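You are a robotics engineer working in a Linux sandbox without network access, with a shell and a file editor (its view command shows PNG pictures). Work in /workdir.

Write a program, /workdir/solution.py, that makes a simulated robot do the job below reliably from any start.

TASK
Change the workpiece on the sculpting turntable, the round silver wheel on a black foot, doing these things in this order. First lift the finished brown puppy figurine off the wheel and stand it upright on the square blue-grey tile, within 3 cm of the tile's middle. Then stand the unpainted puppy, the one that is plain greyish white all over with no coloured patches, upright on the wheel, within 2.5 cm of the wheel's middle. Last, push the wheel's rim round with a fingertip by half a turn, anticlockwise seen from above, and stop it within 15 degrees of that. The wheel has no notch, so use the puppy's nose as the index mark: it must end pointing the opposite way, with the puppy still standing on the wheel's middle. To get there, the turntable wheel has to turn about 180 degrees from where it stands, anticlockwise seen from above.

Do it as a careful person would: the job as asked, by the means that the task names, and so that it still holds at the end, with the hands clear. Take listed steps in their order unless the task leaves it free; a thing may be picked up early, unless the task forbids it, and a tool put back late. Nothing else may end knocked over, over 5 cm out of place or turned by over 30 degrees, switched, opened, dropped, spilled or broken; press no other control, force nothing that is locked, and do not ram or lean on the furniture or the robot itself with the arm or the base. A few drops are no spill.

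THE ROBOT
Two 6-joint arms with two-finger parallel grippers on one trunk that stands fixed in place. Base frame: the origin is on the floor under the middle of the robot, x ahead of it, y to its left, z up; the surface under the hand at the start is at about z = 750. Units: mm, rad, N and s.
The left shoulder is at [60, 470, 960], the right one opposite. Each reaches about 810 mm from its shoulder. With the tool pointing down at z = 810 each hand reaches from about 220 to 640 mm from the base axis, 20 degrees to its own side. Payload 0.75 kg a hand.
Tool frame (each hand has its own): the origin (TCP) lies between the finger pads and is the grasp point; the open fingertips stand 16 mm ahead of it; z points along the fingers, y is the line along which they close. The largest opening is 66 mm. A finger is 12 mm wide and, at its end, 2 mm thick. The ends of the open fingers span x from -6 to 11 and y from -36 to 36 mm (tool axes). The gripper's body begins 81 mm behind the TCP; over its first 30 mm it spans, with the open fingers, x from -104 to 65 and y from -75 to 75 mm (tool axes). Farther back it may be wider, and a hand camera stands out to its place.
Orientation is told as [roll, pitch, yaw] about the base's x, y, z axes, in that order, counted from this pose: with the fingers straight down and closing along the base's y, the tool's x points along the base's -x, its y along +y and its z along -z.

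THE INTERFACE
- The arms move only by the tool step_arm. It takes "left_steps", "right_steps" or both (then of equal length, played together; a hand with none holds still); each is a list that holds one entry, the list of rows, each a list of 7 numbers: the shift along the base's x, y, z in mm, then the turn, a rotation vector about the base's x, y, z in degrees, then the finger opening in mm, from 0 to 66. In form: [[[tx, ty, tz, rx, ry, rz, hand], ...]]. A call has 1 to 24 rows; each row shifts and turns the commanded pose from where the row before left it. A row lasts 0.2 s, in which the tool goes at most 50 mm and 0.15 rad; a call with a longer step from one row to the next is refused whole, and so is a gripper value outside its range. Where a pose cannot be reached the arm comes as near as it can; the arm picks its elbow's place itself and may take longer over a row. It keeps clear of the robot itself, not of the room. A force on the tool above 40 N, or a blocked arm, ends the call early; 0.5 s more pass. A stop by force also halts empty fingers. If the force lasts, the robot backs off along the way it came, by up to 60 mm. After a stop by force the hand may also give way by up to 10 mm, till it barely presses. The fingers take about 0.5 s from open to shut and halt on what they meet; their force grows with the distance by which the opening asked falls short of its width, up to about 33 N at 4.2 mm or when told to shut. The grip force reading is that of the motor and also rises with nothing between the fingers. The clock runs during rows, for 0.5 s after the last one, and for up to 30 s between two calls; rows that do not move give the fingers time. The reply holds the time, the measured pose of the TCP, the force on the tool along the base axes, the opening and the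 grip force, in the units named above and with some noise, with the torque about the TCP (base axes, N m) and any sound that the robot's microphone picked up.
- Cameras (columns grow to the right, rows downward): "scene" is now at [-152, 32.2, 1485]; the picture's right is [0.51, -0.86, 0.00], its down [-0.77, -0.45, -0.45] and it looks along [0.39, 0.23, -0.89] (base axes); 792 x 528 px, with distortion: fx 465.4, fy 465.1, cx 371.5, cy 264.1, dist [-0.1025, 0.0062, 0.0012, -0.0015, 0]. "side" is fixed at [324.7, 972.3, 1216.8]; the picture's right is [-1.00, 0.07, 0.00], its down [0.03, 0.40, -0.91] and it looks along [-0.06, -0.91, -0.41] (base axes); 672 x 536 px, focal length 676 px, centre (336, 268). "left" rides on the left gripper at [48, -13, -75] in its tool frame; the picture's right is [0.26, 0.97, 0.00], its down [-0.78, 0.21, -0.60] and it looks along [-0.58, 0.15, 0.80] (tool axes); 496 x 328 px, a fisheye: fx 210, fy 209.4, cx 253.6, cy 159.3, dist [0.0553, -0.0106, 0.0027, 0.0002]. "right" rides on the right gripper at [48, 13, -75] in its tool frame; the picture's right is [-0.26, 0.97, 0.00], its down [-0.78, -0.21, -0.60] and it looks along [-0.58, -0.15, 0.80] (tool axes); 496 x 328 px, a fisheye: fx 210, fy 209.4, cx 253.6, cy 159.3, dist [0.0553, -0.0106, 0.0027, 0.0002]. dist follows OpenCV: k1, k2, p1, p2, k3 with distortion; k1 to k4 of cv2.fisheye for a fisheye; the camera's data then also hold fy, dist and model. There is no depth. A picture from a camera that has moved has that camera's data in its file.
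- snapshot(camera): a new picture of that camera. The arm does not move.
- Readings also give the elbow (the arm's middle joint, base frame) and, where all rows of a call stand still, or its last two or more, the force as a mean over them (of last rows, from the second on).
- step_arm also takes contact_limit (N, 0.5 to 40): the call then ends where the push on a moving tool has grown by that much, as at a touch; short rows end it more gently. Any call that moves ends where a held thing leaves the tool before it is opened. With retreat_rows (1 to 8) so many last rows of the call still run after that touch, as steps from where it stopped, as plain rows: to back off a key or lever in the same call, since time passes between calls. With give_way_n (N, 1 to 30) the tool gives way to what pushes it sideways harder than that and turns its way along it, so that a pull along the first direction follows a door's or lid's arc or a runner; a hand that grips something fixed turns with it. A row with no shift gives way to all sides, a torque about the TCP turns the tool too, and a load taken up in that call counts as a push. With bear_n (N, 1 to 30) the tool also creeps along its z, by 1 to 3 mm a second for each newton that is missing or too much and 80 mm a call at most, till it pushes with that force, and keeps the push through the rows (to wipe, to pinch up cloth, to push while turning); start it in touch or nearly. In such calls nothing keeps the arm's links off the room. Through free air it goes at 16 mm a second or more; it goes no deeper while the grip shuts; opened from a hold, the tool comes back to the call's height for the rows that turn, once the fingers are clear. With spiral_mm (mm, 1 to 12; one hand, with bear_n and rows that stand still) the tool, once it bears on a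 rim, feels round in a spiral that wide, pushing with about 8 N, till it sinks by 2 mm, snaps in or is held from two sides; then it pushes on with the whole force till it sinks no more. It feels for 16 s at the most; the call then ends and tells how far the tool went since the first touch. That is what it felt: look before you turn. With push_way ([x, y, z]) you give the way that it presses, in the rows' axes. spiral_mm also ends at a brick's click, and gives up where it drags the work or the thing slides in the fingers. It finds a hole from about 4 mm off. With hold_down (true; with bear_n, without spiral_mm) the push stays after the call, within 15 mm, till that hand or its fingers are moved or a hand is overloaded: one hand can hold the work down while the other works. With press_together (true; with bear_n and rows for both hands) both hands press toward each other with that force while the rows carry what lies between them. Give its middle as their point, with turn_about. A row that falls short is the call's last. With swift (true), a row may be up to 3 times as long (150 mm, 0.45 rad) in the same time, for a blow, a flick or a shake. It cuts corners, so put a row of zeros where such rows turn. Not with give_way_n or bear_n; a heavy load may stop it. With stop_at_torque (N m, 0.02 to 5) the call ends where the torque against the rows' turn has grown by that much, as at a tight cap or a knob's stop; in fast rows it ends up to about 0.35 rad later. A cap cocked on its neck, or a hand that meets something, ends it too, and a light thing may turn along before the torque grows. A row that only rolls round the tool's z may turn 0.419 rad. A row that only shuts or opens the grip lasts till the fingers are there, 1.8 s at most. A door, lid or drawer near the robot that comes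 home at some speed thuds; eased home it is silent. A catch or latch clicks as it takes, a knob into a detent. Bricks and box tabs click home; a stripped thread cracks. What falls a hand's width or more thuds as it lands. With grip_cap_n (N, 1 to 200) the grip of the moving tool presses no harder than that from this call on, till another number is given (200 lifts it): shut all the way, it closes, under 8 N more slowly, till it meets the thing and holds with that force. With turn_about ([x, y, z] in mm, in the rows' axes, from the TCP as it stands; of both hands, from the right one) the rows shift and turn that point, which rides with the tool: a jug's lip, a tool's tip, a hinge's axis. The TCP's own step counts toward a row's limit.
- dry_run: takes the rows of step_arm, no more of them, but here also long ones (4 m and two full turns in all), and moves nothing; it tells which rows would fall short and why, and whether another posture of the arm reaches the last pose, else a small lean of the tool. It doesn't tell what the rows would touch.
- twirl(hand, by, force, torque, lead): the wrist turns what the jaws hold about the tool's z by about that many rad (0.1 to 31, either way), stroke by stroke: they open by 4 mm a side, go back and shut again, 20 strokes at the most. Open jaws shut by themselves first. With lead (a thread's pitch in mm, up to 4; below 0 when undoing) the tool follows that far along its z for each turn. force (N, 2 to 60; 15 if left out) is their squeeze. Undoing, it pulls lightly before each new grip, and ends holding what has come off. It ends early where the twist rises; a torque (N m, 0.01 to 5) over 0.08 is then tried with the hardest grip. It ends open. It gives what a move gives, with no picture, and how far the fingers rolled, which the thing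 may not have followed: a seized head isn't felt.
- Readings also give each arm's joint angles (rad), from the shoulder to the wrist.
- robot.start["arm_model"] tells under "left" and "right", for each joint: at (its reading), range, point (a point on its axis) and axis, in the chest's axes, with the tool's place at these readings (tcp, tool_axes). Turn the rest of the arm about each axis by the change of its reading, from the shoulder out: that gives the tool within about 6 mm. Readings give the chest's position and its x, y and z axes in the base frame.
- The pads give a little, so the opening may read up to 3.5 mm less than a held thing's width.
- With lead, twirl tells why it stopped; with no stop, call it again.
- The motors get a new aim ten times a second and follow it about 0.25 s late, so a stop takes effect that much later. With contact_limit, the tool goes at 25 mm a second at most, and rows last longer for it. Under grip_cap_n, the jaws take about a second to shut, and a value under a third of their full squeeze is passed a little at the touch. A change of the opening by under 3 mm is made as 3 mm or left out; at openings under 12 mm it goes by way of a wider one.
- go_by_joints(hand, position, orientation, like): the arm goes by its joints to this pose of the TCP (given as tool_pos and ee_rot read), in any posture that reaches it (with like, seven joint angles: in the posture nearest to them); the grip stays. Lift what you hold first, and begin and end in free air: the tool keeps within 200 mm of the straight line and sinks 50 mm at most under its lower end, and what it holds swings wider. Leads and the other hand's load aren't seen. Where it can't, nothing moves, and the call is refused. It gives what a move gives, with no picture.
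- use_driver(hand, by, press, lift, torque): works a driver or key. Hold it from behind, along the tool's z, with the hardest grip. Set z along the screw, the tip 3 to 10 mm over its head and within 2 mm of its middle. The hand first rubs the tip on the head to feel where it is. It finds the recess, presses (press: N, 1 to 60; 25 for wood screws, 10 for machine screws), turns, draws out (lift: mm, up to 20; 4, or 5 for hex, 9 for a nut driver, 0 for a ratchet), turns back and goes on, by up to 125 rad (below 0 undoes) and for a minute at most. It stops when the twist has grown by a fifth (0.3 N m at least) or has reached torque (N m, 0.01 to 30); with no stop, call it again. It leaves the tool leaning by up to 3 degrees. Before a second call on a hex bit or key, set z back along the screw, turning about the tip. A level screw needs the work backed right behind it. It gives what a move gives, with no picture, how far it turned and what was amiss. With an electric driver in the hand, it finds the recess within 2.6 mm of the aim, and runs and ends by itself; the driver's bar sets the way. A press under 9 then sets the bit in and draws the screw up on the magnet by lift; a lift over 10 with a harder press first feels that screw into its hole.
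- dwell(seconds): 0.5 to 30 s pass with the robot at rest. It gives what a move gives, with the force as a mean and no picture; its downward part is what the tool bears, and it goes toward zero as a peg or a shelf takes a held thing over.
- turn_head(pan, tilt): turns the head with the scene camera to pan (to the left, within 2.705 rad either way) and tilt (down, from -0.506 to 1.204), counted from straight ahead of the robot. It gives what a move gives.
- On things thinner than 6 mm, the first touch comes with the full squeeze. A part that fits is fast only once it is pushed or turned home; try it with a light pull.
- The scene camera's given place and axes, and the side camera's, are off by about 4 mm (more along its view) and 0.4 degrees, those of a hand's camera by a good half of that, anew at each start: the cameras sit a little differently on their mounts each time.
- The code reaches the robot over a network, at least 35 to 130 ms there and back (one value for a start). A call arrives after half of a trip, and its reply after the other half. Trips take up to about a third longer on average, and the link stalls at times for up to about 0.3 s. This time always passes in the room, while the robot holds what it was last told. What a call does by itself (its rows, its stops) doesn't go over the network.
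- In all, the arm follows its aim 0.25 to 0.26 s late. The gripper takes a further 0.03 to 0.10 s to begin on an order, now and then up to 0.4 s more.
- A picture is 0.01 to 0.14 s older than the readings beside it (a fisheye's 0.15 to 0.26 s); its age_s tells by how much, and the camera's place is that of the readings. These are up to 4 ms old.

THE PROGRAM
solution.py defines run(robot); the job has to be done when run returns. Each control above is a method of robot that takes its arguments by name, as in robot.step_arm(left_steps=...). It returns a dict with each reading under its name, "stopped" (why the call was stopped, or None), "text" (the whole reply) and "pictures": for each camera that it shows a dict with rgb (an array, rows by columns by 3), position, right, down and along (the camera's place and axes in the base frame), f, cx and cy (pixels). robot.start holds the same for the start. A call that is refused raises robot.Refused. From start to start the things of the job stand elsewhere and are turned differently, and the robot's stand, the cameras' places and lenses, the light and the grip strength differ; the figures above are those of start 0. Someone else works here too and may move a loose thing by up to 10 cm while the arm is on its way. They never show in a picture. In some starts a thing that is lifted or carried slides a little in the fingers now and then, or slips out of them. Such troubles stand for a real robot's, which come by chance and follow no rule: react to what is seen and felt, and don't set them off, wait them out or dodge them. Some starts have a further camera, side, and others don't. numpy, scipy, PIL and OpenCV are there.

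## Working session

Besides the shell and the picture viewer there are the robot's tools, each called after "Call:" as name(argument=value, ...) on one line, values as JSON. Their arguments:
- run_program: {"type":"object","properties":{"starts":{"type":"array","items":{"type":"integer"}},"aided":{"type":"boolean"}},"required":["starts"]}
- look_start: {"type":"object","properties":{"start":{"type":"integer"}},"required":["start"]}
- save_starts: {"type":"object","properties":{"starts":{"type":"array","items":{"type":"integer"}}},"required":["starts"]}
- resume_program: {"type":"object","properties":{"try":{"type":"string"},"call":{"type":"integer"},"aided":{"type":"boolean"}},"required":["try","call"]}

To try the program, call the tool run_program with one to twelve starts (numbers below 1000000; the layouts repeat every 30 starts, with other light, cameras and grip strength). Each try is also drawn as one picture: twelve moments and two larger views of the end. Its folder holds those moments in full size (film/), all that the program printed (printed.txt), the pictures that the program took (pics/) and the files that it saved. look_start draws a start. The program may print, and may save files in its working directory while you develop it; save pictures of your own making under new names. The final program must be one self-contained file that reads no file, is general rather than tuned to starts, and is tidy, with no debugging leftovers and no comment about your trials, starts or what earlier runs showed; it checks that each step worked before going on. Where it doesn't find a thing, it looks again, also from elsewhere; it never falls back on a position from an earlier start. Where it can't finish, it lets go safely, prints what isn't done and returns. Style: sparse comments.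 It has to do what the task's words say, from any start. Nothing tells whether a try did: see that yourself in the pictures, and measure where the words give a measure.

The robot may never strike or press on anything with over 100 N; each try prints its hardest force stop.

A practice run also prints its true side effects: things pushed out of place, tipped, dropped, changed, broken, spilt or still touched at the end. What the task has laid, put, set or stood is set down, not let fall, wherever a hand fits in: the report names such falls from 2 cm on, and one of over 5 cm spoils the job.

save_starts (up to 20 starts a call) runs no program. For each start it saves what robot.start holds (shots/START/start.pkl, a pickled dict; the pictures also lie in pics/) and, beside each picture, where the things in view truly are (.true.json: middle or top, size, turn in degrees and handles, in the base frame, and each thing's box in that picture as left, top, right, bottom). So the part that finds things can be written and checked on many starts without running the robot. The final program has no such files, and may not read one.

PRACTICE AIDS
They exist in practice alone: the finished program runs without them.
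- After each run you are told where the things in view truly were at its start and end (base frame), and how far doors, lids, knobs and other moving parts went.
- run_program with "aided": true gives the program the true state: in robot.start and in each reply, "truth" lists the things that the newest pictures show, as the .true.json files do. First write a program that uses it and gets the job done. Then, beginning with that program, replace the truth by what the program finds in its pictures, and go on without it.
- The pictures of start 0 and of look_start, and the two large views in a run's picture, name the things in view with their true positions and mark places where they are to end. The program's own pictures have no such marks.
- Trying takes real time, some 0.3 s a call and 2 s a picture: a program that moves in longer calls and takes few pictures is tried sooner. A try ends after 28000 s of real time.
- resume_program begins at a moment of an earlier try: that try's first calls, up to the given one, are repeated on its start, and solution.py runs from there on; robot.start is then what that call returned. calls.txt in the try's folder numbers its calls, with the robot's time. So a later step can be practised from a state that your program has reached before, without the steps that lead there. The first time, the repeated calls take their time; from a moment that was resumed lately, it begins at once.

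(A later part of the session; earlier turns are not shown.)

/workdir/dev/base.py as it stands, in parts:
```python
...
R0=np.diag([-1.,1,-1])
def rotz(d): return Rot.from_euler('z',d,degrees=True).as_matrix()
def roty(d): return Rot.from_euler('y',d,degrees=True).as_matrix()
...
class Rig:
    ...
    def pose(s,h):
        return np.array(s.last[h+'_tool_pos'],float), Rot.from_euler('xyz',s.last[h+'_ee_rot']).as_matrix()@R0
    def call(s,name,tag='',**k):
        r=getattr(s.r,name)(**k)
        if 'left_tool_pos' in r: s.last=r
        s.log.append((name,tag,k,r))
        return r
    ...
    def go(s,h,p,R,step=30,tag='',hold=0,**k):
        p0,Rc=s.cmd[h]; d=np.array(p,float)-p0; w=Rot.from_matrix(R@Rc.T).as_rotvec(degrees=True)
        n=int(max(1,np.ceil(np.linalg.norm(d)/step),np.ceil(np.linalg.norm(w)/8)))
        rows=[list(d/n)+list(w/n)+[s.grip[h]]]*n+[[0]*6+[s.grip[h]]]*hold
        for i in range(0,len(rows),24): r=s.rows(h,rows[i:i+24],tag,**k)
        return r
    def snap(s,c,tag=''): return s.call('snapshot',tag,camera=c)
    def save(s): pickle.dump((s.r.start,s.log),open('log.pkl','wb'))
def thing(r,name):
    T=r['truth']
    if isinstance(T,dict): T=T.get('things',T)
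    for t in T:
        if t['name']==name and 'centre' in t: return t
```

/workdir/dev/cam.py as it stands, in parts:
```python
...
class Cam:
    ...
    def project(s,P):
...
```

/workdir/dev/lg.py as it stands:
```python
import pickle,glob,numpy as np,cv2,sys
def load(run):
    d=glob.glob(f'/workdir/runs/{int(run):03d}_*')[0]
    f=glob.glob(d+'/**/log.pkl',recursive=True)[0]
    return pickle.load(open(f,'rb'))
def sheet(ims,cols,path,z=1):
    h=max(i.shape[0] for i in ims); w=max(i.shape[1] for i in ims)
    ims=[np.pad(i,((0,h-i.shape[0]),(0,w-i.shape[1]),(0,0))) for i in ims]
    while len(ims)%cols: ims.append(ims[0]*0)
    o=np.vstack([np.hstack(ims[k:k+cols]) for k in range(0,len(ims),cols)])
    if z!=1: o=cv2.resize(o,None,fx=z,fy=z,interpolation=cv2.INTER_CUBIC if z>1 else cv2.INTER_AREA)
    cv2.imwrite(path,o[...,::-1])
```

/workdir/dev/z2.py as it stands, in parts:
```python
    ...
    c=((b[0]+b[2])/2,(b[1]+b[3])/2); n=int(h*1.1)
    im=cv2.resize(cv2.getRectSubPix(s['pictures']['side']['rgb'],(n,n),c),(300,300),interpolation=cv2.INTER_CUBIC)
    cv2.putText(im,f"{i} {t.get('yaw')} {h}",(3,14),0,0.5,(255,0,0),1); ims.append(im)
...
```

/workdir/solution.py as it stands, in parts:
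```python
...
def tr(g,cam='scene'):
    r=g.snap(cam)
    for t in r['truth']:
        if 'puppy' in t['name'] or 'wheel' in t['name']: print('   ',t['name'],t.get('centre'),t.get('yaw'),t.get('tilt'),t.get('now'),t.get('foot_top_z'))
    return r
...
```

```bash
cd /workdir; cat >> dev/base.py <<'E'
def tr(g,cam='scene'):
    r=g.snap(cam)
    print('   ',[(t['name'][:5],t.get('centre'),t.get('yaw'),t.get('tilt')) if 'puppy' in t['name'] else t['now'] for t in r['truth'] if 'puppy' in t['name'] or 'wheel' in t['name']])
    return r
def fine(g,h,p,R,n=2,**k):
    p=np.array(p,float)
    g.go(h,p,R,**k)
    for i in range(n):
        e=p-g.pose(h)[0]
        if np.linalg.norm(e)<1: break
        g.go(h,g.cmd[h][0]+e,R,tag='  fix')
def lean(yaw,a): return rotz(yaw)@roty(-a)@R0
E
cat dev/base.py > solution.py; cat >> solution.py <<'E'
def run(robot):
    g=Rig(robot)
    b=np.array(thing(robot.start,'brown puppy figurine')['centre']); w=thing(robot.start,'unpainted puppy figurine'); tile=np.array(thing(robot.start,'grey work tile')['centre'])
    wy=w['yaw']; w=np.array(w['centre']); c=np.array(thing(robot.start,'turntable wheel')['centre'])
    g.call('turn_head',pan=0,tilt=0.95)
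    g.go('right',[330,-300,960],R0)
    for yaw in (-90,-45,0):
        d=rotz(yaw)@[1,0,0]
        g.go('left',b-45*d+[0,0,50],lean(yaw,35)); g.go('left',b-45*d+[0,0,15],lean(yaw,35),hold=1); g.snap('left','model'); g.go('left',b-45*d+[0,0,50],lean(yaw,35))
    R=lean(-90,25); o=np.array([0,3,0])
    fine(g,'left',b+o+[0,0,60],R); g.snap('left','model')
    fine(g,'left',b+o+[0,0,9],R,step=15)
    g.snap('left','model');tr(g,'side')
    g.grip['left']=0; g.rows('left',[[0]*7]*4,'shut',grip_cap_n=20)
    g.go('left',b+o+[0,0,46],R,step=10)
    g.snap('left');tr(g,'side')
    R=lean(-35,25)
    fine(g,'left',[tile[0],tile[1],b[2]+16],R)
    g.snap('left');tr(g,'side')
    g.go('left',[tile[0],tile[1],b[2]+9-35+6],R,step=10)
    for i in range(8): g.rows('left',[[0,0,-3,0,0,0,0]],'down')
    g.snap('left');tr(g,'side')
    g.grip['left']=66; g.rows('left',[[0]*6+[45],[0]*6+[66]],'open')
    g.go('left',[tile[0],tile[1],900],R,step=20)
    tr(g,'side')
    g.go('left',[330,300,960],R0)
    for yaw in (100,10,55):
        d=rotz(yaw)@[1,0,0]
        g.go('right',w-45*d+[0,0,60],lean(yaw,35)); g.go('right',w-45*d+[0,0,20],lean(yaw,35),hold=1); g.snap('right','model'); g.go('right',w-45*d+[0,0,60],lean(yaw,35))
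    R=lean(55,25)
    fine(g,'right',w+[0,0,60],R); g.snap('right','model')
    fine(g,'right',w+[0,0,9],R,step=15)
    g.snap('right','model');tr(g,'side')
    g.grip['right']=0; g.rows('right',[[0]*7]*4,'shut',grip_cap_n=20)
    g.go('right',w+[0,0,90],R,step=10)
    fine(g,'right',[c[0],c[1],w[2]+76],R)
    g.snap('right');tr(g,'side')
    g.go('right',[c[0],c[1],w[2]+9+41+10],R,step=10)
    g.rows('right',[[0,0,-3,0,0,0,0]]*10,'down',contact_limit=4)
    g.snap('right');tr(g,'side')
    g.grip['right']=66; g.rows('right',[[0]*6+[45],[0]*6+[66]],'open')
    g.go('right',[c[0],c[1],900],R,step=20)
    g.snap('right');tr(g,'side')
    g.go('right',[330,-300,960],R0)
    tip=np.array([6,0,16.])
    def P(a,z):
        R=lean(a-180,20); return np.array([c[0]+68*np.cos(np.radians(a)),c[1]+68*np.sin(np.radians(a)),z])-R@tip,R
    for k in range(2):
        g.grip['left']=0
        g.go('left',*P(85,870)); fine(g,'left',*P(85,803)); g.snap('left'); 
        for i in range(7): g.rows('left',[[0,0,-3,0,0,0,0]],'down')
        g.snap('left');tr(g,'side')
        for a0 in (85,115,145):
            rows=[]
            for a in np.arange(a0,a0+30,5):
                p0,Ra=P(a,0);p1,Rb=P(a+5,0); rows.append(list(p1-p0)+[0,0,5,0])
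            g.rows('left',rows,'arc'); print(g.pose('left')[0]+g.pose('left')[1]@tip-c); g.snap('left');tr(g,'side')
        g.rows('left',[[0,0,10,0,0,0,0]]*4,'up'); tr(g,'side')
    g.go('left',[330,300,960],R0)
    g.save()
E
```

```text
(no output)
```

Call:
run_program(starts=[3], aided=true)

```text
start 3: the program ran to its end; ended at 133 s after 134 calls; force stops 0; side effects: none; picture: runs/004_start3/film.png
truly, at the start (base frame, mm): brown puppy figurine middle [418.0, 50.0, 817.0], turned 90.0 degrees; grey work tile middle [408.0, 230.0, 753.0], turned -163.0 degrees; unpainted puppy figurine middle [383.0, -182.0, 776.0], turned -125.0 degrees; sculpting turntable top [420.0, 50.0, 791.0], turned 90.0 degrees; turntable wheel middle [420.0, 50.0, 786.0], turned to 0.0 degrees (shut 0.0, open 360.0); sculpting turntable middle [420.0, 50.0, 765.0], turned 90.0 degrees; clay pebble pot middle [619.0, -84.0, 775.0], turned 130.0 degrees; clay flower pot middle [625.0, -140.0, 775.0], turned 90.0 degrees; clay berry pot middle [613.0, -28.0, 775.0], turned 170.0 degrees; checked drying tray middle [610.0, -40.0, 754.0], turned 90.0 degrees; steel tool cup middle [520.0, 405.0, 795.0], turned 90.0 degrees; pink paint dish middle [695.0, -235.0, 756.0], turned 90.0 degrees; crumpled tissue middle [632.0, 376.0, 760.0]
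truly, at the end (base frame, mm): brown puppy figurine middle [417.0, 227.0, 782.0], turned 153.0 degrees; grey work tile middle [408.0, 230.0, 753.0], turned -163.0 degrees; unpainted puppy figurine middle [418.0, 47.0, 817.0], turned 39.0 degrees; sculpting turntable top [420.0, 49.0, 791.0], turned -100.0 degrees; turntable wheel middle [420.0, 49.0, 786.0], turned to 169.8 degrees (shut 0.0, open 360.0); steel tool cup middle [520.0, 405.0, 795.0], turned 90.0 degrees; sculpting turntable middle [420.0, 49.0, 765.0], turned 90.0 degrees; crumpled tissue middle [632.0, 376.0, 760.0]; clay flower pot middle [625.0, -140.0, 775.0], turned 90.0 degrees; small wire coil middle [614.0, 508.0, 755.0], turned 90.0 degrees; white tile middle [688.0, 222.0, 755.0], turned 93.0 degrees; clay pebble pot middle [619.0, -84.0, 775.0], turned 130.0 degrees; black saucepan middle [755.0, 179.0, 817.0], turned -36.0 degrees; yellow paint dish middle [695.0, -310.0, 756.0], turned 90.0 degrees; pink paint dish middle [695.0, -235.0, 756.0], turned 90.0 degrees; patterned mug middle [520.0, 663.0, 797.0], turned 150.0 degrees
truly, parts that move: turntable wheel turns from 0 (shut) to 360 (open) degrees: 0 at the start, 0 to 178.8 on the way, 169.8 at the end
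pen 0.0 16.4 None []
 left t 114.0 pos [427.1 119.6 822.8] err [1.2 2.  2.7] rerr [-0.2  0.5 -0.7] F [2.6, -2.8, 5.0] open 0.0 17.3 None []
  fix left t 114.8 pos [426.8 119.6 817.8] err [2.1 4.  0.4] rerr [-0.1  0.6 -0.4] F [-0.3, 2.5, 6.0] open 0.0 16.9 None []
  fix left t 115.7 pos [425.9 118.5 817.7] err [ 2.1  5.  -2. ] rerr [-0.1  0.6 -0.5] F [0.4, 1.1, 3.9] open 0.0 16.7 None []
down left t 116.6 pos [426.2 118.3 817.5] err [2.4 4.8 0.8] rerr [-0.1  0.5 -0.5] F [1.3, 0.8, 5.6] open 0.0 16.8 None []
down left t 117.5 pos [426.6 117.6 815. ] err [2.8 4.1 1.3] rerr [-0.2  0.4 -0.4] F [4.3, -2.2, 6.1] open 0.0 16.7 None []
down left t 118.3 pos [426.4 117.7 812.1] err [2.6 4.2 1.4] rerr [-0.2  0.4 -0.4] F [4.4, -2.1, 5.9] open 0.0 17.6 None []
down left t 119.1 pos [426.8 117.5 810.4] err [3.  4.  2.7] rerr [-0.4  0.2 -0.4] F [2.9, -2.3, 8.8] open 0.0 17.0 None []
down left t 120.0 pos [428.2 117.  810.2] err [4.4 3.5 5.5] rerr [-0.5 -0.1 -0.4] F [4.1, -0.5, 10.7] open 0.0 16.8 None []
down left t 120.8 pos [428.4 117.  810.1] err [4.6 3.5 8.4] rerr [-0.6  0.1 -0.2] F [-6.1, 8.0, 12.5] open 0.0 17.4 None []
down left t 121.6 pos [429.4 116.9 810.2] err [ 5.6  3.4 11.5] rerr [-0.8 -0.1 -0.2] F [-4.2, 5.9, 15.6] open 0.0 17.8 None []
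    [('brown', [417.0, 227.0, 782.0], 153.0, 0), ('unpai', [417.0, 52.0, 817.0], -45.0, 0), 85.7]
arc left t 123.9 pos [400.8 112.4 810.4] err [11.5  5.  11.7] rerr [-1.3 -0.8  0.3] F [6.7, 2.4, 19.3] open 0.0 17.4 None []
[-19.03851086  62.16953506   7.31430987]
    [('brown', [417.0, 227.0, 782.0], 153.0, 0), ('unpai', [417.0, 50.0, 817.0], -21.0, 0), 110.5]
arc left t 126.0 pos [367.7  86.4 810.4] err [ 5.3  1.5 11.7] rerr [-1.5 -1.  -0.4] F [-5.3, 10.3, 11.1] open 0.0 16.8 None []
[-52.12808773  36.04434348   7.31655905]
    [('brown', [417.0, 227.0, 782.0], 153.0, 0), ('unpai', [417.0, 48.0, 817.0], 15.0, 0), 145.8]
arc left t 128.1 pos [354.3  52.3 809.4] err [ 4.   0.4 10.7] rerr [-1.4 -1.1 -0.8] F [-4.8, 11.9, 12.4] open 0.0 16.3 None []
[-65.54788906   1.88411855   6.31773127]
    [('brown', [417.0, 227.0, 782.0], 153.0, 0), ('unpai', [418.0, 47.0, 817.0], 48.0, 0), 178.8]
up left t 129.8 pos [348.6  62.  816.4] err [ -1.7  10.1 -22.3] rerr [ 2.3  0.9 -0.1] F [0.0, 3.3, -9.3] open 0.0 17.0 None []
    [('brown', [417.0, 227.0, 782.0], 153.0, 0), ('unpai', [418.0, 47.0, 817.0], 39.0, 0), 169.8]
 left t 132.6 pos [333.1 299.6 952.9] err [ 3.1 -0.4 -7.1] rerr [ 0.5  0.3 -0.4] F [10.9, -8.8, -0.1] open 0.0 17.1 None []
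```

```bash
cd /workdir; sed -n '13,200p' runs/004_start3/printed.txt | sed -e 's/None \[\]//; s/  */ /g' | cut -c1-140 | head -88
```

```text
 left t 22.5 pos [417.4 52.9 829.5] err [-0.6 -0.1 3.5] rerr [-0.4 1.2 -0.6] F [3.8, -3.0, 5.4] open 66.0 0.1 
 fix left t 23.3 pos [417. 53.6 826.6] err [-1.6 0.5 4.1] rerr [-0.5 1.2 -0.6] F [2.8, -3.6, 6.6] open 66.0 0.0 
 fix left t 24.1 pos [416.7 54.3 823.6] err [-2.9 1.8 1.7] rerr [-0.3 1.3 -0.6] F [-4.1, 2.7, 4.7] open 66.0 0.0 
 [('brown', [418.0, 50.0, 817.0], 90.0, 0), ('unpai', [383.0, -182.0, 776.0], -125.0, 0), 0.0]
shut left t 27.4 pos [418. 53.8 822.4] err [-1.6 1.3 0.5] rerr [-0.4 1.1 -0.5] F [-5.0, 3.3, 3.4] open 24.6 17.4 
 left t 29.1 pos [412.4 59.4 839.7] err [ -5.6 6.4 -23.3] rerr [ 1.3 2.9 -0.5] F [-2.2, 1.5, -9.0] open 24.6 17.6 
 [('brown', [413.0, 57.0, 834.0], 95.0, 3), ('unpai', [383.0, -182.0, 776.0], -125.0, 0), 1.5]
 left t 31.4 pos [402.7 231.4 823.8] err [-5.3 1.4 -9.2] rerr [ 0.1 1.9 -0.5] F [11.6, -8.1, -6.5] open 24.6 17.5 
 fix left t 32.2 pos [405.3 234.2 829.9] err [ -8. 5.6 -12.3] rerr [ 0.3 2. -0.3] F [-2.5, 0.1, -10.4] open 24.6 17.3 
 fix left t 33.1 pos [410.2 231. 835.1] err [ -5.8 6.6 -10.2] rerr [ 0.1 1.6 -0.1] F [-1.4, 3.9, -8.0] open 24.6 17.8 
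 [('brown', [414.0, 230.0, 830.0], 151.0, 2), ('unpai', [383.0, -182.0, 776.0], -125.0, 0), 1.5]
 left t 35.0 pos [408.3 231.3 802.4] err [0.3 1.3 5.4] rerr [-0.8 0.1 -0.2] F [2.3, -2.0, 6.2] open 24.6 17.2 
down left t 35.8 pos [408.1 231.7 798.8] err [0.1 1.7 4.8] rerr [-0.8 0.1 -0.2] F [3.7, -0.6, 6.3] open 24.6 17.7 
down left t 36.6 pos [407.8 231.5 795.6] err [-0.2 1.5 4.6] rerr [-0.8 0.1 -0.1] F [2.4, -2.2, 5.9] open 24.6 17.6 
down left t 37.5 pos [407.7 231.8 792.1] err [-0.3 1.8 4.1] rerr [-0.7 0.2 -0.1] F [1.1, 2.0, 6.3] open 24.6 17.4 
down left t 38.3 pos [408. 231.8 789.1] err [-0. 1.8 4.1] rerr [-0.7 0.2 -0. ] F [2.2, -0.8, 6.6] open 24.6 17.5 
down left t 39.1 pos [408.1 231.2 787.1] err [0.1 1.2 5.1] rerr [-0.8 0.1 -0.2] F [2.9, -1.2, 7.6] open 24.6 17.5 
down left t 40.0 pos [408.9 230.8 786.8] err [0.9 0.8 7.8] rerr [-1. -0.2 -0.2] F [-2.4, 2.0, 12.3] open 24.6 17.1 
down left t 40.8 pos [410.2 230.1 786.8] err [ 2.2 0.1 10.8] rerr [-1.3 -0.6 -0.1] F [-5.0, 4.3, 17.3] open 24.6 17.5 
down left t 41.6 pos [411.3 229.3 786.8] err [ 3.3 -0.7 13.8] rerr [-1.5 -0.9 -0.1] F [-3.0, 5.0, 19.6] open 24.6 17.7 
 [('brown', [414.0, 228.0, 782.0], 151.0, 0), ('unpai', [383.0, -182.0, 776.0], -125.0, 0), 1.5]
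open left t 44.0 pos [411.4 228. 787. ] err [ 3.4 -2. 14. ] rerr [-1.7 -1. -0.1] F [3.1, -2.7, 1.4] open 65.6 0.0 
 left t 46.0 pos [403.5 234.1 885. ] err [ -4.5 4.1 -15. ] rerr [ 0.2 1.6 -0.1] F [-1.2, 1.0, -10.3] open 65.6 0.2 
 [('brown', [417.0, 227.0, 782.0], 153.0, 0), ('unpai', [383.0, -182.0, 776.0], -125.0, 0), 1.5]
 left t 48.0 pos [328.5 301.7 951.4] err [-1.5 1.7 -8.6] rerr [ 0.4 0.6 -0.6] F [-0.4, -0.7, -9.6] open 65.6 0.1 
 right t 51.4 pos [ 387.2 -226.4 841.1] err [-3.6 -0.1 5.1] rerr [-0.1 1.5 0.2] F [-11.5, -3.2, 3.4] open 66.0 0.0 
 right t 52.7 pos [ 388.8 -225.1 802.3] err [-2. 1.2 6.3] rerr [0.3 1.6 0.8] F [-3.1, -2.0, 5.3] open 66.0 0.0 
 right t 53.8 pos [ 383.6 -228.4 825.3] err [ -7.2 -2.1 -10.7] rerr [-0.5 3.4 0.5] F [-0.7, 0.0, -9.3] open 66.0 0.0 
 right t 56.9 pos [ 337.6 -192.3 841.2] err [-1.1 -2.5 5.2] rerr [ 0.6 -0. 1. ] F [-4.7, -9.5, 2.9] open 66.0 0.1 
 right t 58.2 pos [ 339.4 -189.2 803.9] err [0.7 0.6 7.9] rerr [ 0.8 -0.3 0.2] F [-1.1, -1.4, 6.3] open 66.0 0.1 
 right t 59.3 pos [ 334. -194.3 827.7] err [-4.7 -4.5 -8.3] rerr [-1. 1. 0.7] F [0.5, 0.5, -9.8] open 66.0 0.1 
 right t 61.2 pos [ 352.6 -220.3 833.1] err [-4.6 -1.4 -2.9] rerr [-0. 1.7 0.1] F [-3.0, -2.2, -1.7] open 66.0 0.0 
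 right t 62.4 pos [ 358.1 -217.2 804.7] err [0.9 1.7 8.7] rerr [0.8 0.4 0.3] F [0.0, 1.2, 4.6] open 66.0 0.0 
 right t 63.7 pos [ 350.8 -220.7 829.5] err [-6.4 -1.8 -6.5] rerr [-0.3 2.5 0.3] F [1.9, 0.6, -7.2] open 66.0 0.1 
 right t 64.8 pos [ 379.6 -184.7 842. ] err [-3.4 -2.7 6. ] rerr [ 1.2 0.8 -0.3] F [-9.6, -7.9, 1.5] open 66.0 0.0 
 fix right t 65.6 pos [ 382.1 -182.3 834.9] err [-4.3 -3. 4.9] rerr [0.5 1. 0.2] F [-9.0, -6.6, 5.1] open 66.0 0.1 
 fix right t 66.4 pos [ 383.1 -181. 834.9] err [-4.2 -2. 3.8] rerr [0.6 0.8 0.2] F [-8.7, -8.0, 3.8] open 66.0 0.1 
 right t 68.0 pos [ 382.5 -180.6 793.6] err [-0.5 1.4 8.6] rerr [1. 0.5 0.4] F [1.3, 0.3, 7.2] open 66.0 0.0 
 fix right t 68.9 pos [ 382.1 -181.6 783.6] err [-1.4 1.8 7.2] rerr [0.9 0.6 0.6] F [0.8, 0.5, 5.9] open 66.0 0.1 
 fix right t 69.8 pos [ 382.8 -183.2 783.1] err [-1.6 0.6 5.3] rerr [0.7 0.6 0.4] F [-1.6, -0.3, 3.1] open 66.0 0.0 
 [('brown', [417.0, 227.0, 782.0], 153.0, 0), ('unpai', [383.0, -182.0, 776.0], -125.0, 0), 1.5]
shut right t 72.7 pos [ 382.6 -182.8 783.2] err [-1.8 1. 5.4] rerr [1. 0.7 0.4] F [0.1, 0.5, 4.3] open 25.8 18.2 
 right t 75.1 pos [ 377.8 -186.4 855. ] err [ -5.2 -4.4 -11. ] rerr [-0.4 2.3 0.2] F [0.8, -0.5, -10.3] open 25.8 18.3 
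 right t 77.3 pos [418.4 44.1 851. ] err [-1.6 -5.9 -1. ] rerr [0.5 0.9 0.3] F [-13.0, -17.9, 1.1] open 25.8 18.4 
 fix right t 78.2 pos [421.1 51.8 852.3] err [-0.5 -4.1 -0.7] rerr [0.4 0.8 0.3] F [-13.2, -19.7, 0.2] open 25.8 18.5 
 fix right t 79.0 pos [420.8 52.3 852.3] err [ 0.3 -1.8 -0.4] rerr [0.4 0.8 0.3] F [3.1, 2.4, 3.5] open 25.8 18.4 
 [('brown', [417.0, 227.0, 782.0], 153.0, 0), ('unpai', [422.0, 53.0, 845.0], -123.0, 1), 1.5]
 right t 80.3 pos [419.5 50.4 840.2] err [-0.5 0.4 4.2] rerr [0.7 0.6 0.3] F [0.8, 2.3, 6.0] open 25.8 18.1 
down right t 82.9 pos [420.3 51.3 823.7] err [ 0.3 1.3 17.7] rerr [1.4 0.2 0.3] F [3.8, 6.6, 1.4] open 25.4 17.2 stopped in row 10 (right ha
 [('brown', [417.0, 227.0, 782.0], 153.0, 0), ('unpai', [422.0, 52.0, 817.0], -123.0, 1), 7.9]
open right t 84.4 pos [420.2 51.3 823.6] err [ 0.2 1.3 17.6] rerr [1.4 0.2 0.3] F [5.0, 6.1, 1.0] open 66.0 0.1 
 right t 86.0 pos [419.5 50.8 894.6] err [-0.5 0.8 -5.4] rerr [-0.3 1.3 0.4] F [0.5, -0.3, -7.9] open 66.0 0.1 
 [('brown', [417.0, 227.0, 782.0], 153.0, 0), ('unpai', [422.0, 53.0, 817.0], -123.0, 0), 7.9]
 right t 89.5 pos [ 336.3 -291.2 983.4] err [ 6.3 8.8 23.4] rerr [ 0.2 -1.4 0.5] F [11.2, 8.7, -0.8] open 66.0 0.1 
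 left t 92.8 pos [424.7 122.5 883.4] err [-1.2 4.9 -3.7] rerr [ 0.4 0.8 -0. ] F [-13.8, 10.5, -1.3] open 0.0 17.5 
 left t 94.0 pos [426.9 119.7 822.1] err [1. 2.1 2. ] rerr [-0.1 0.5 -0.5] F [3.6, -2.6, 5.8] open 0.0 16.6 
 fix left t 94.8 pos [426.6 119.6 818.3] err [1.7 4.1 0.2] rerr [-0. 0.8 -0.4] F [1.0, 1.1, 4.7] open 0.0 17.0 
 fix left t 95.7 pos [424.9 117.6 817.9] err [ 0.7 4.2 -2. ] rerr [-0. 0.8 -0.5] F [-3.9, 3.7, 3.3] open 0.0 16.8 
down left t 96.6 pos [425.4 117.4 816.8] err [ 1.2 4. -0.1] rerr [-0.1 0.7 -0.5] F [1.5, -0.6, 5.6] open 0.0 17.0 
down left t 97.5 pos [425.5 116.9 815.2] err [1.3 3.5 1.3] rerr [-0.2 0.6 -0.4] F [5.6, -3.0, 5.7] open 0.0 16.6 
down left t 98.3 pos [425.4 116.8 812. ] err [1.2 3.4 1.1] rerr [-0.2 0.6 -0.4] F [4.6, -1.7, 6.2] open 0.0 16.5 
down left t 99.1 pos [425.5 116.6 810.3] err [1.3 3.2 2.4] rerr [-0.1 0.5 -0.5] F [-1.9, 1.6, 7.7] open 0.0 17.7 
down left t 100.0 pos [426.4 116.7 810.3] err [2.2 3.3 5.4] rerr [-0.2 0.3 -0.4] F [-5.1, 6.6, 9.8] open 0.0 17.4 
down left t 100.8 pos [427.9 116.6 810.1] err [3.7 3.2 8.2] rerr [-0.5 0. -0.4] F [-1.6, 3.5, 12.1] open 0.0 17.5 
down left t 101.6 pos [429.7 116.2 810.1] err [ 5.5 2.8 11.2] rerr [-0.7 -0.3 -0.3] F [-1.9, 4.5, 14.3] open 0.0 17.3 
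 [('brown', [417.0, 227.0, 782.0], 153.0, 0), ('unpai', [422.0, 53.0, 817.0], -127.0, 0), 3.9]
arc left t 103.7 pos [400. 110.9 810.1] err [10.3 3.6 11.2] rerr [-1.4 -0.8 -0. ] F [5.7, 2.1, 20.2] open 0.0 16.8 
[-19.82527158 60.63773909 7.01489862]
 [('brown', [417.0, 227.0, 782.0], 153.0, 0), ('unpai', [420.0, 53.0, 817.0], -101.0, 0), 29.9]
arc left t 105.8 pos [367.6 84.9 810.2] err [ 4.8 0.1 11.3] rerr [-1.7 -0.9 -0.4] F [-8.3, 10.4, 14.0] open 0.0 16.5 
[-52.27914841 34.50202025 7.11705508]
 [('brown', [417.0, 227.0, 782.0], 153.0, 0), ('unpai', [418.0, 53.0, 817.0], -65.0, 0), 66.4]
arc left t 107.9 pos [355.1 53.1 809.6] err [ 4.4 1.3 10.7] rerr [-1.2 -1.3 -0.8] F [-5.3, 11.4, 12.0] open 0.0 16.4 
[-64.69038875 2.74301627 6.51700771]
 [('brown', [417.0, 227.0, 782.0], 153.0, 0), ('unpai', [417.0, 51.0, 817.0], -34.0, 0), 96.6]
up left t 109.6 pos [348.6 62.7 815.4] err [ -2.1 10.9 -23.5] rerr [ 2.1 0.8 -0.3] F [-0.7, 2.5, -8.5] open 0.0 17.1 
 [('brown', [417.0, 227.0, 782.0], 153.0, 0), ('unpai', [417.0, 52.0, 817.0], -43.0, 0), 88.1]
 left t 112.8 pos [424.2 121.8 883.6] err [-1.7 4.2 -3.5] rerr [ 0.1 0.6 -0.3] F [-13.9, 9.9, -1.0] open 0.0 16.4 
 left t 114.0 pos [427.1 119.6 822.8] err [1.2 2. 2.7] rerr [-0.2 0.5 -0.7] F [2.6, -2.8, 5.0] open 0.0 17.3 
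 fix left t 114.8 pos [426.8 119.6 817.8] err [2.1 4. 0.4] rerr [-0.1 0.6 -0.4] F [-0.3, 2.5, 6.0] open 0.0 16.9 
 fix left t 115.7 pos [425.9 118.5 817.7] err [ 2.1 5. -2. ] rerr [-0.1 0.6 -0.5] F [0.4, 1.1, 3.9] open 0.0 16.7 
down left t 116.6 pos [426.2 118.3 817.5] err [2.4 4.8 0.8] rerr [-0.1 0.5 -0.5] F [1.3, 0.8, 5.6] open 0.0 16.8 
down left t 117.5 pos [426.6 117.6 815. ] err [2.8 4.1 1.3] rerr [-0.2 0.4 -0.4] F [4.3, -2.2, 6.1] open 0.0 16.7 
down left t 118.3 pos [426.4 117.7 812.1] err [2.6 4.2 1.4] rerr [-0.2 0.4 -0.4] F [4.4, -2.1, 5.9] open 0.0 17.6 
down left t 119.1 pos [426.8 117.5 810.4] err [3. 4. 2.7] rerr [-0.4 0.2 -0.4] F [2.9, -2.3, 8.8] open 0.0 17.0 
down left t 120.0 pos [428.2 117. 810.2] err [4.4 3.5 5.5] rerr [-0.5 -0.1 -0.4] F [4.1, -0.5, 10.7] open 0.0 16.8 
down left t 120.8 pos [428.4 117. 810.1] err [4.6 3.5 8.4] rerr [-0.6 0.1 -0.2] F [-6.1, 8.0, 12.5] open 0.0 17.4 
down left t 121.6 pos [429.4 116.9 810.2] err [ 5.6 3.4 11.5] rerr [-0.8 -0.1 -0.2] F [-4.2, 5.9, 15.6] open 0.0 17.8 
```

View /workdir/runs/004_start3/film.png

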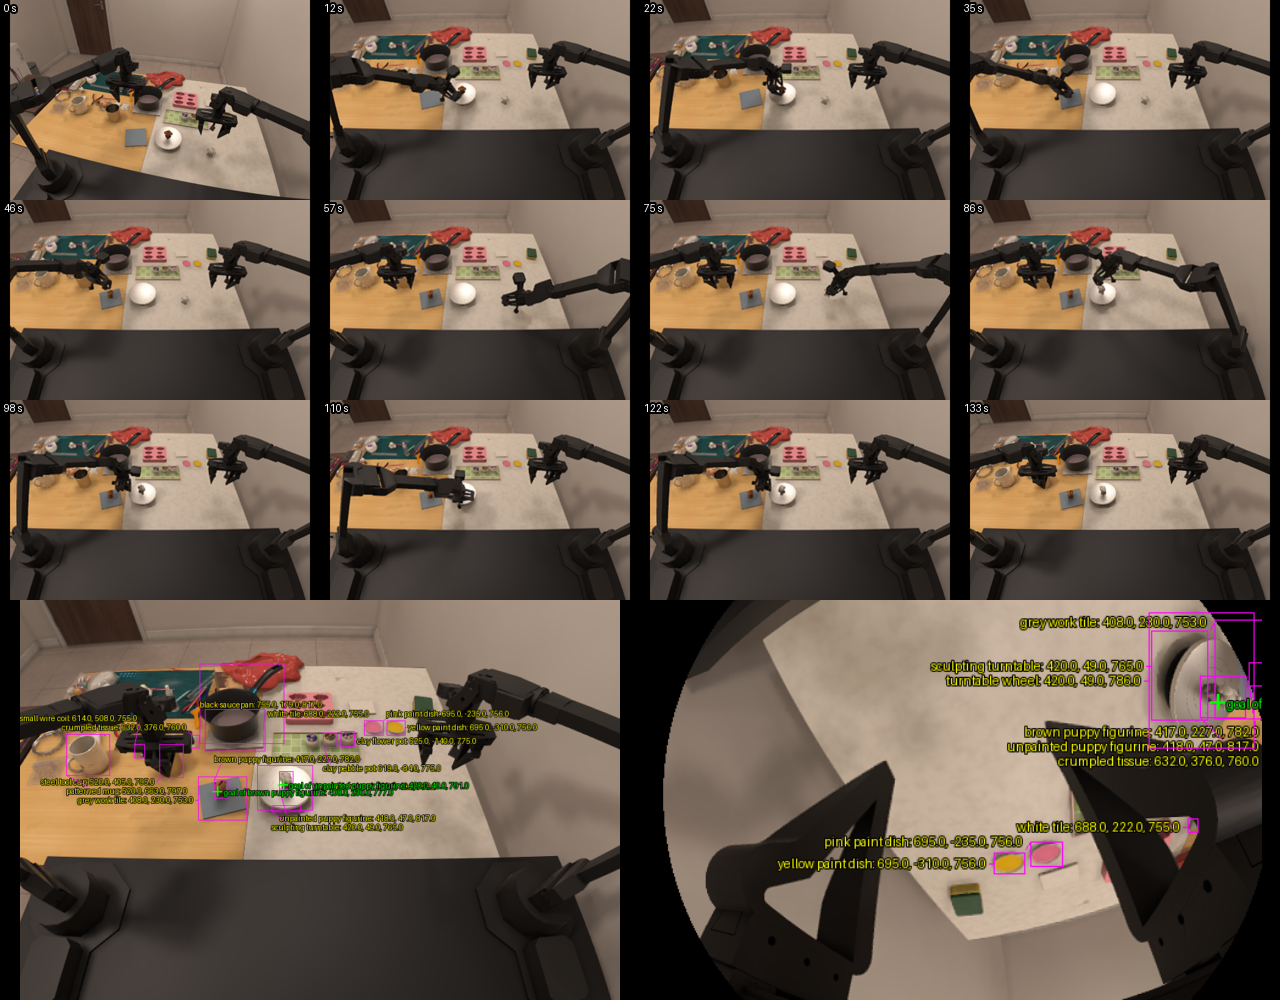

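```bash
cd /workdir/dev; cat > model.py <<'E'
import numpy as np, cv2
from scipy.spatial.transform import Rotation as Rot
from cam import Cam
# centre, half axes, roll, yaw, albedo, paired
INIT=[
 [0,0,33, 13,17,13, 0,0, .35,0],
 [-2,0,11, 11,12,12, 0,0, .35,0],
 [0,19,32, 6,3.5,9.5, 15,0, .35,1],
 [4,20,26, 3,3,3, 0,0, .6,1],
 [9.5,9.5,28, 2.5,4,3, 0,30, .6,1],
 [12.5,0,32.5, 2.8,2.8,2.8, 0,0, .1,0],
 [11.5,5.5,35.5, 1.2,1.2,1.2, 0,0, .1,1],
 [-3,4.5,48, 2.5,4,3, 0,0, .1,1],
 [7,0,13, 4,7,8, 0,0, .12,0],
 [7,9,13, 3.5,3.5,7.5, 0,0, .35,1],
 [4,9,4, 7,5,4.5, 0,0, .35,1],
 [-13,0,5, 3,3,3, 0,0, .35,0]]
class Model:
    def __init__(s,T):
        C=[];A=[];al=[]
        for r in T:
            for sg in ((1,-1) if r[9] else (1,)):
                C.append([r[0],sg*r[1],r[2]]); Q=Rot.from_euler('xz',[sg*r[6],sg*r[7]],degrees=True).as_matrix()
                A.append(Q@np.diag(1/np.array(r[3:6])**2)@Q.T); al.append(r[8])
        s.C=np.array(C,np.float32); s.M=np.array(A,np.float32); s.al=np.array(al,np.float32)
        s.MC=np.einsum('kij,kj->ki',s.M,s.C); s.cmc=(s.MC*s.C).sum(1)
    def render(s,o,D,p,R,brown):
        """o camera, D rays (N,3) world; returns hit idx, basis"""
        o=((o-p)@R).astype(np.float32); d=D@R.astype(np.float32)
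        t0=-(d@(o-np.float32([0,0,26]))); Q=o+d*t0[:,None]
        near=np.flatnonzero(((Q-np.float32([0,0,26]))**2).sum(1)<29**2)
        d=d[near]; Q=Q[near]; M9=s.M.reshape(-1,9).T
        outer=lambda a,b:(a[:,:,None]*b[:,None,:]).reshape(-1,9)
        a=outer(d,d)@M9; b=outer(d,Q)@M9-d@s.MC.T; c=outer(Q,Q)@M9-2*Q@s.MC.T+s.cmc-1
        disc=b*b-a*c
        t=np.where(disc>0,(-b-np.sqrt(np.abs(disc)))/a,np.float32(1e4)); k=t.argmin(1); t=t[np.arange(len(k)),k]
        h=t<1e3; k=k[h]; P=Q[h]+d[h]*t[h,None]
        G=(P@s.M.transpose(1,0,2).reshape(3,-1)).reshape(len(P),-1,3)-s.MC
        d2=np.maximum(outer(P,P)@M9-2*P@s.MC.T+s.cmc,1)
        G/=np.sqrt(np.einsum('nki,nki->nk',G,G))[...,None]
        i=np.arange(len(P)); n=G[i,k]; inv=1/np.sqrt(d2)
        occ=np.clip((inv-np.einsum('nki,ni->nk',G,n))/(1+inv),0,1); occ=occ*np.sqrt(occ)/d2; occ[i,k]=0
        tot=occ.sum(1); sat=(1-np.exp(-tot))/(tot+1e-6)
        bent=-np.einsum('nk,nki->ni',occ,G)*sat[:,None]
        Rf=R.T.astype(np.float32)
        B=np.column_stack([np.ones(len(P),np.float32),n@Rf,tot*sat,bent@Rf])
        if brown: B=B*s.al[k,None]
        return near[h],B
class View:
    def __init__(s,cam,centre,half,res):
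        z=centre-cam.pos; s.dist=np.linalg.norm(z); z=z/s.dist
        x=np.cross(cam.R[:,1],z); x/=np.linalg.norm(x); y=np.cross(z,x)
        a=np.arange(-int(half/res),int(half/res)+1)*res; s.n=len(a); s.X,s.Y=np.meshgrid(a,a)
        P=centre+s.X[...,None]*x+s.Y[...,None]*y; uv=cam.project(P).astype(np.float32)
        s.rgb=cv2.remap(cam.rgb,uv[...,0],uv[...,1],cv2.INTER_CUBIC); s.g=s.rgb[...,1].astype(np.float32)
        h,w=cam.rgb.shape[:2]; s.ok=((uv>1).all(-1)&(uv[...,0]<w-2)&(uv[...,1]<h-2)).astype(np.float32)
        D=(P-cam.pos).reshape(-1,3); s.D=(D/np.linalg.norm(D,axis=1)[:,None]).astype(np.float32); s.o=cam.pos
        s.res=res; s.px=s.dist/cam.f[0]; s.x,s.y,s.z=x,y,z
    def band(s,im,soft):
        g=lambda a,sg: cv2.GaussianBlur(a,(0,0),sg/s.res)
        im=g(im,np.hypot(0.5*s.res,soft*s.px)+0.15)
        w=s.ok if im.ndim==2 else s.ok[...,None]; n=g(s.ok,4)+1e-3
        return (im-g(im*w,4)/(n if im.ndim==2 else n[...,None]))*w
    def basis(s,m,p,R,brown):
        idx,B=m.render(s.o,s.D,p,R,brown); N=s.n**2
        out=np.zeros((N,13),np.float32)
        t=(p[2]-s.o[2])/s.D[:,2]; G=s.o+s.D*t[:,None]-p
        for j,(c,r) in enumerate(((m.C[0],15),(m.C[1],12))):
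            v=R@c-G; d2=np.einsum('ni,ni->n',v,v); out[:,11+j]=np.minimum(r*r*v[:,2]/d2**1.5,1)
        out[:,8]=1; out[:,9]=s.X.ravel()/30; out[:,10]=s.Y.ravel()/30
        out[idx]=0; out[idx,:8]=B
        return out.reshape(s.n,s.n,13)
def rotz(d): return Rot.from_euler('z',d,degrees=True).as_matrix()
def solve(v,B,soft=0.75):
    A=v.band(B,soft).reshape(-1,B.shape[-1]); y=v.band(v.g,0).ravel()
    H=A.T@A; c=np.linalg.solve(H+np.eye(len(H))*1e-4*np.trace(H)/len(H),A.T@y).astype(np.float32)
    r=y-A@c
    return c,r,1-r@r/(y@y),A
E
cat > fitmodel.py <<'E'
import pickle,json,time,sys
from model import *
from lg import load,sheet
data=[]
def org(t):
    yaw=t['yaw']-90; return np.array([*t['centre'][:2],t['foot_top_z'][0]])+rotz(yaw)@[2,0,0],rotz(yaw)
for i in range(20):
    s=pickle.load(open(f'../shots/{i}/start.pkl','rb'))
    for t in json.load(open(f'../shots/{i}/pics/000_side.true.json'))['things']:
        if 'puppy' in t['name'] and t['box'][3]-t['box'][1]>=50: data.append([Cam(s['pictures']['side']),*org(t),'brown' in t['name']])
st=pickle.load(open('../shots/3/start.pkl','rb')); T={t['name']:t for t in json.load(open('../shots/3/pics/000_scene.true.json'))['things']}
for run in (2,4):
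    _,log=load(run); n=0
    for nm,tag,k,r in log:
        if nm=='snapshot' and k['camera'] in('left','right') and (run==2 or tag=='model'):
            br=k['camera']=='left'; data.append([Cam(r['pictures'][k['camera']]),*org(T['brown puppy figurine' if br else 'unpainted puppy figurine']),br])
print(len(data))
tab=np.array(INIT,float); m=Model(tab)
def mkview(cam,p,R,half=38,res=0.5):
    v=View(cam,p+R@[0,0,26],half,res)
    if cam.fish:
        d=(cv2.GaussianBlur(v.rgb,(0,0),1).max(-1)<62).astype(np.uint8); d=cv2.morphologyEx(d,cv2.MORPH_OPEN,np.ones((3,3)))
        n,lab=cv2.connectedComponents(d); e=np.unique(np.r_[lab[0],lab[-1],lab[:,0],lab[:,-1]]); d=np.isin(lab,e[e>0]).astype(np.uint8)
        v.ok*=1-cv2.dilate(d,np.ones((9,9)))
    return v
def coarse(d):
    cam,p,R,br=d
    for it in range(2):
        v=mkview(cam,p,R,60,0.8); vt=View(cam,p+R@[0,0,26],34,0.8)
        c=np.float32([1,0,0,.3,-.5,0,0,-.2,1.1,0,0,-.3,-.3])
        t=vt.band(vt.basis(m,p,R,br)@c,.75); s=cv2.matchTemplate(v.band(v.g,0),t,cv2.TM_CCOEFF_NORMED)
        y,x=np.unravel_index(s.argmax(),s.shape); h=(len(s)-1)/2
        p=p+(v.x*(x-h)+v.y*(y-h))*0.8
    d[1]=p; return s.max()
def step(p,R,q):
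    c=p+R@[0,0,26]; R=Rot.from_rotvec(q[3:],degrees=True).as_matrix()@R; return c+q[:3]-R@[0,0,26],R
def refine(d,m,its):
    cam,p,R,br=d; v=mkview(cam,p,R)
    for it in range(its):
        B=v.basis(m,p,R,br); c,r,sc,A=solve(v,B); J=[]
        for j in range(6):
            q=np.zeros(6); q[j]=[.5,.5,.5,2,2,2][j]
            J.append(v.band((v.basis(m,*step(p,R,q),br)-v.basis(m,*step(p,R,-q),br))@c,.75).ravel()/(2*q[j]))
        J=np.array(J).T; J=J-A@np.linalg.lstsq(A,J,rcond=None)[0]
        if not cam.fish:
            P=np.zeros((6,2)); P[:3,0]=v.x; P[:3,1]=v.y; q=P@np.linalg.lstsq(J@P,r,rcond=None)[0]
        else:
            H=J.T@J; q=np.linalg.solve(H+np.eye(6)*r.var()*30,J.T@r)
        p,R=step(p,R,q)
    d[1]=p;d[2]=R; return sc
def show(m,path,sel):
    ims=[]
    for d in sel:
        cam,p,R,br=d; v=mkview(cam,p,R); B=v.basis(m,p,R,br); c,r,sc,A=solve(v,B)
        syn=B@c; syn+=(v.g-syn)[v.ok>0].mean(); o=np.hstack([v.g,syn]).clip(0,255).astype(np.uint8); o=np.dstack([o]*3).copy()
        cv2.putText(o,'%.2f'%sc,(2,12),0,.4,(255,0,0)); ims.append(o)
    sheet(ims,5,path)
if __name__=='__main__':
    print([round(float(coarse(d)),2) for d in data])
    t=time.time(); print([round(float(refine(d,m,3)),2) for d in data],time.time()-t)
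    pickle.dump((tab,data),open('fit0.pkl','wb')); show(m,'a.png',data)
E
python3 fitmodel.py
```

```text
45
[0.45, 0.3, 0.39, 0.39, 0.34, 0.27, 0.31, 0.45, 0.44, 0.43, 0.22, 0.16, 0.37, 0.17, 0.43, 0.51, 0.37, 0.5, 0.37, 0.46, 0.35, 0.27, 0.34, 0.33, 0.27, 0.23, 0.38, 0.44, 0.37, 0.45, 0.29, 0.34, 0.4, 0.33, 0.43, 0.27, 0.32, 0.42, 0.25, 0.36, 0.23, 0.29, 0.23, 0.27, 0.25]
[0.31, 0.11, 0.23, 0.34, 0.17, 0.2, 0.18, 0.3, 0.34, 0.27, 0.09, 0.1, 0.37, 0.05, 0.31, 0.38, 0.39, 0.35, 0.32, 0.28, 0.41, 0.13, 0.21, 0.37, 0.28, 0.15, 0.38, 0.4, 0.54, 0.38, 0.37, 0.43, 0.43, 0.51, 0.45, 0.18, 0.21, 0.27, 0.22, 0.28, 0.33, 0.19, 0.14, 0.42, 0.14] 18.42038083076477
```

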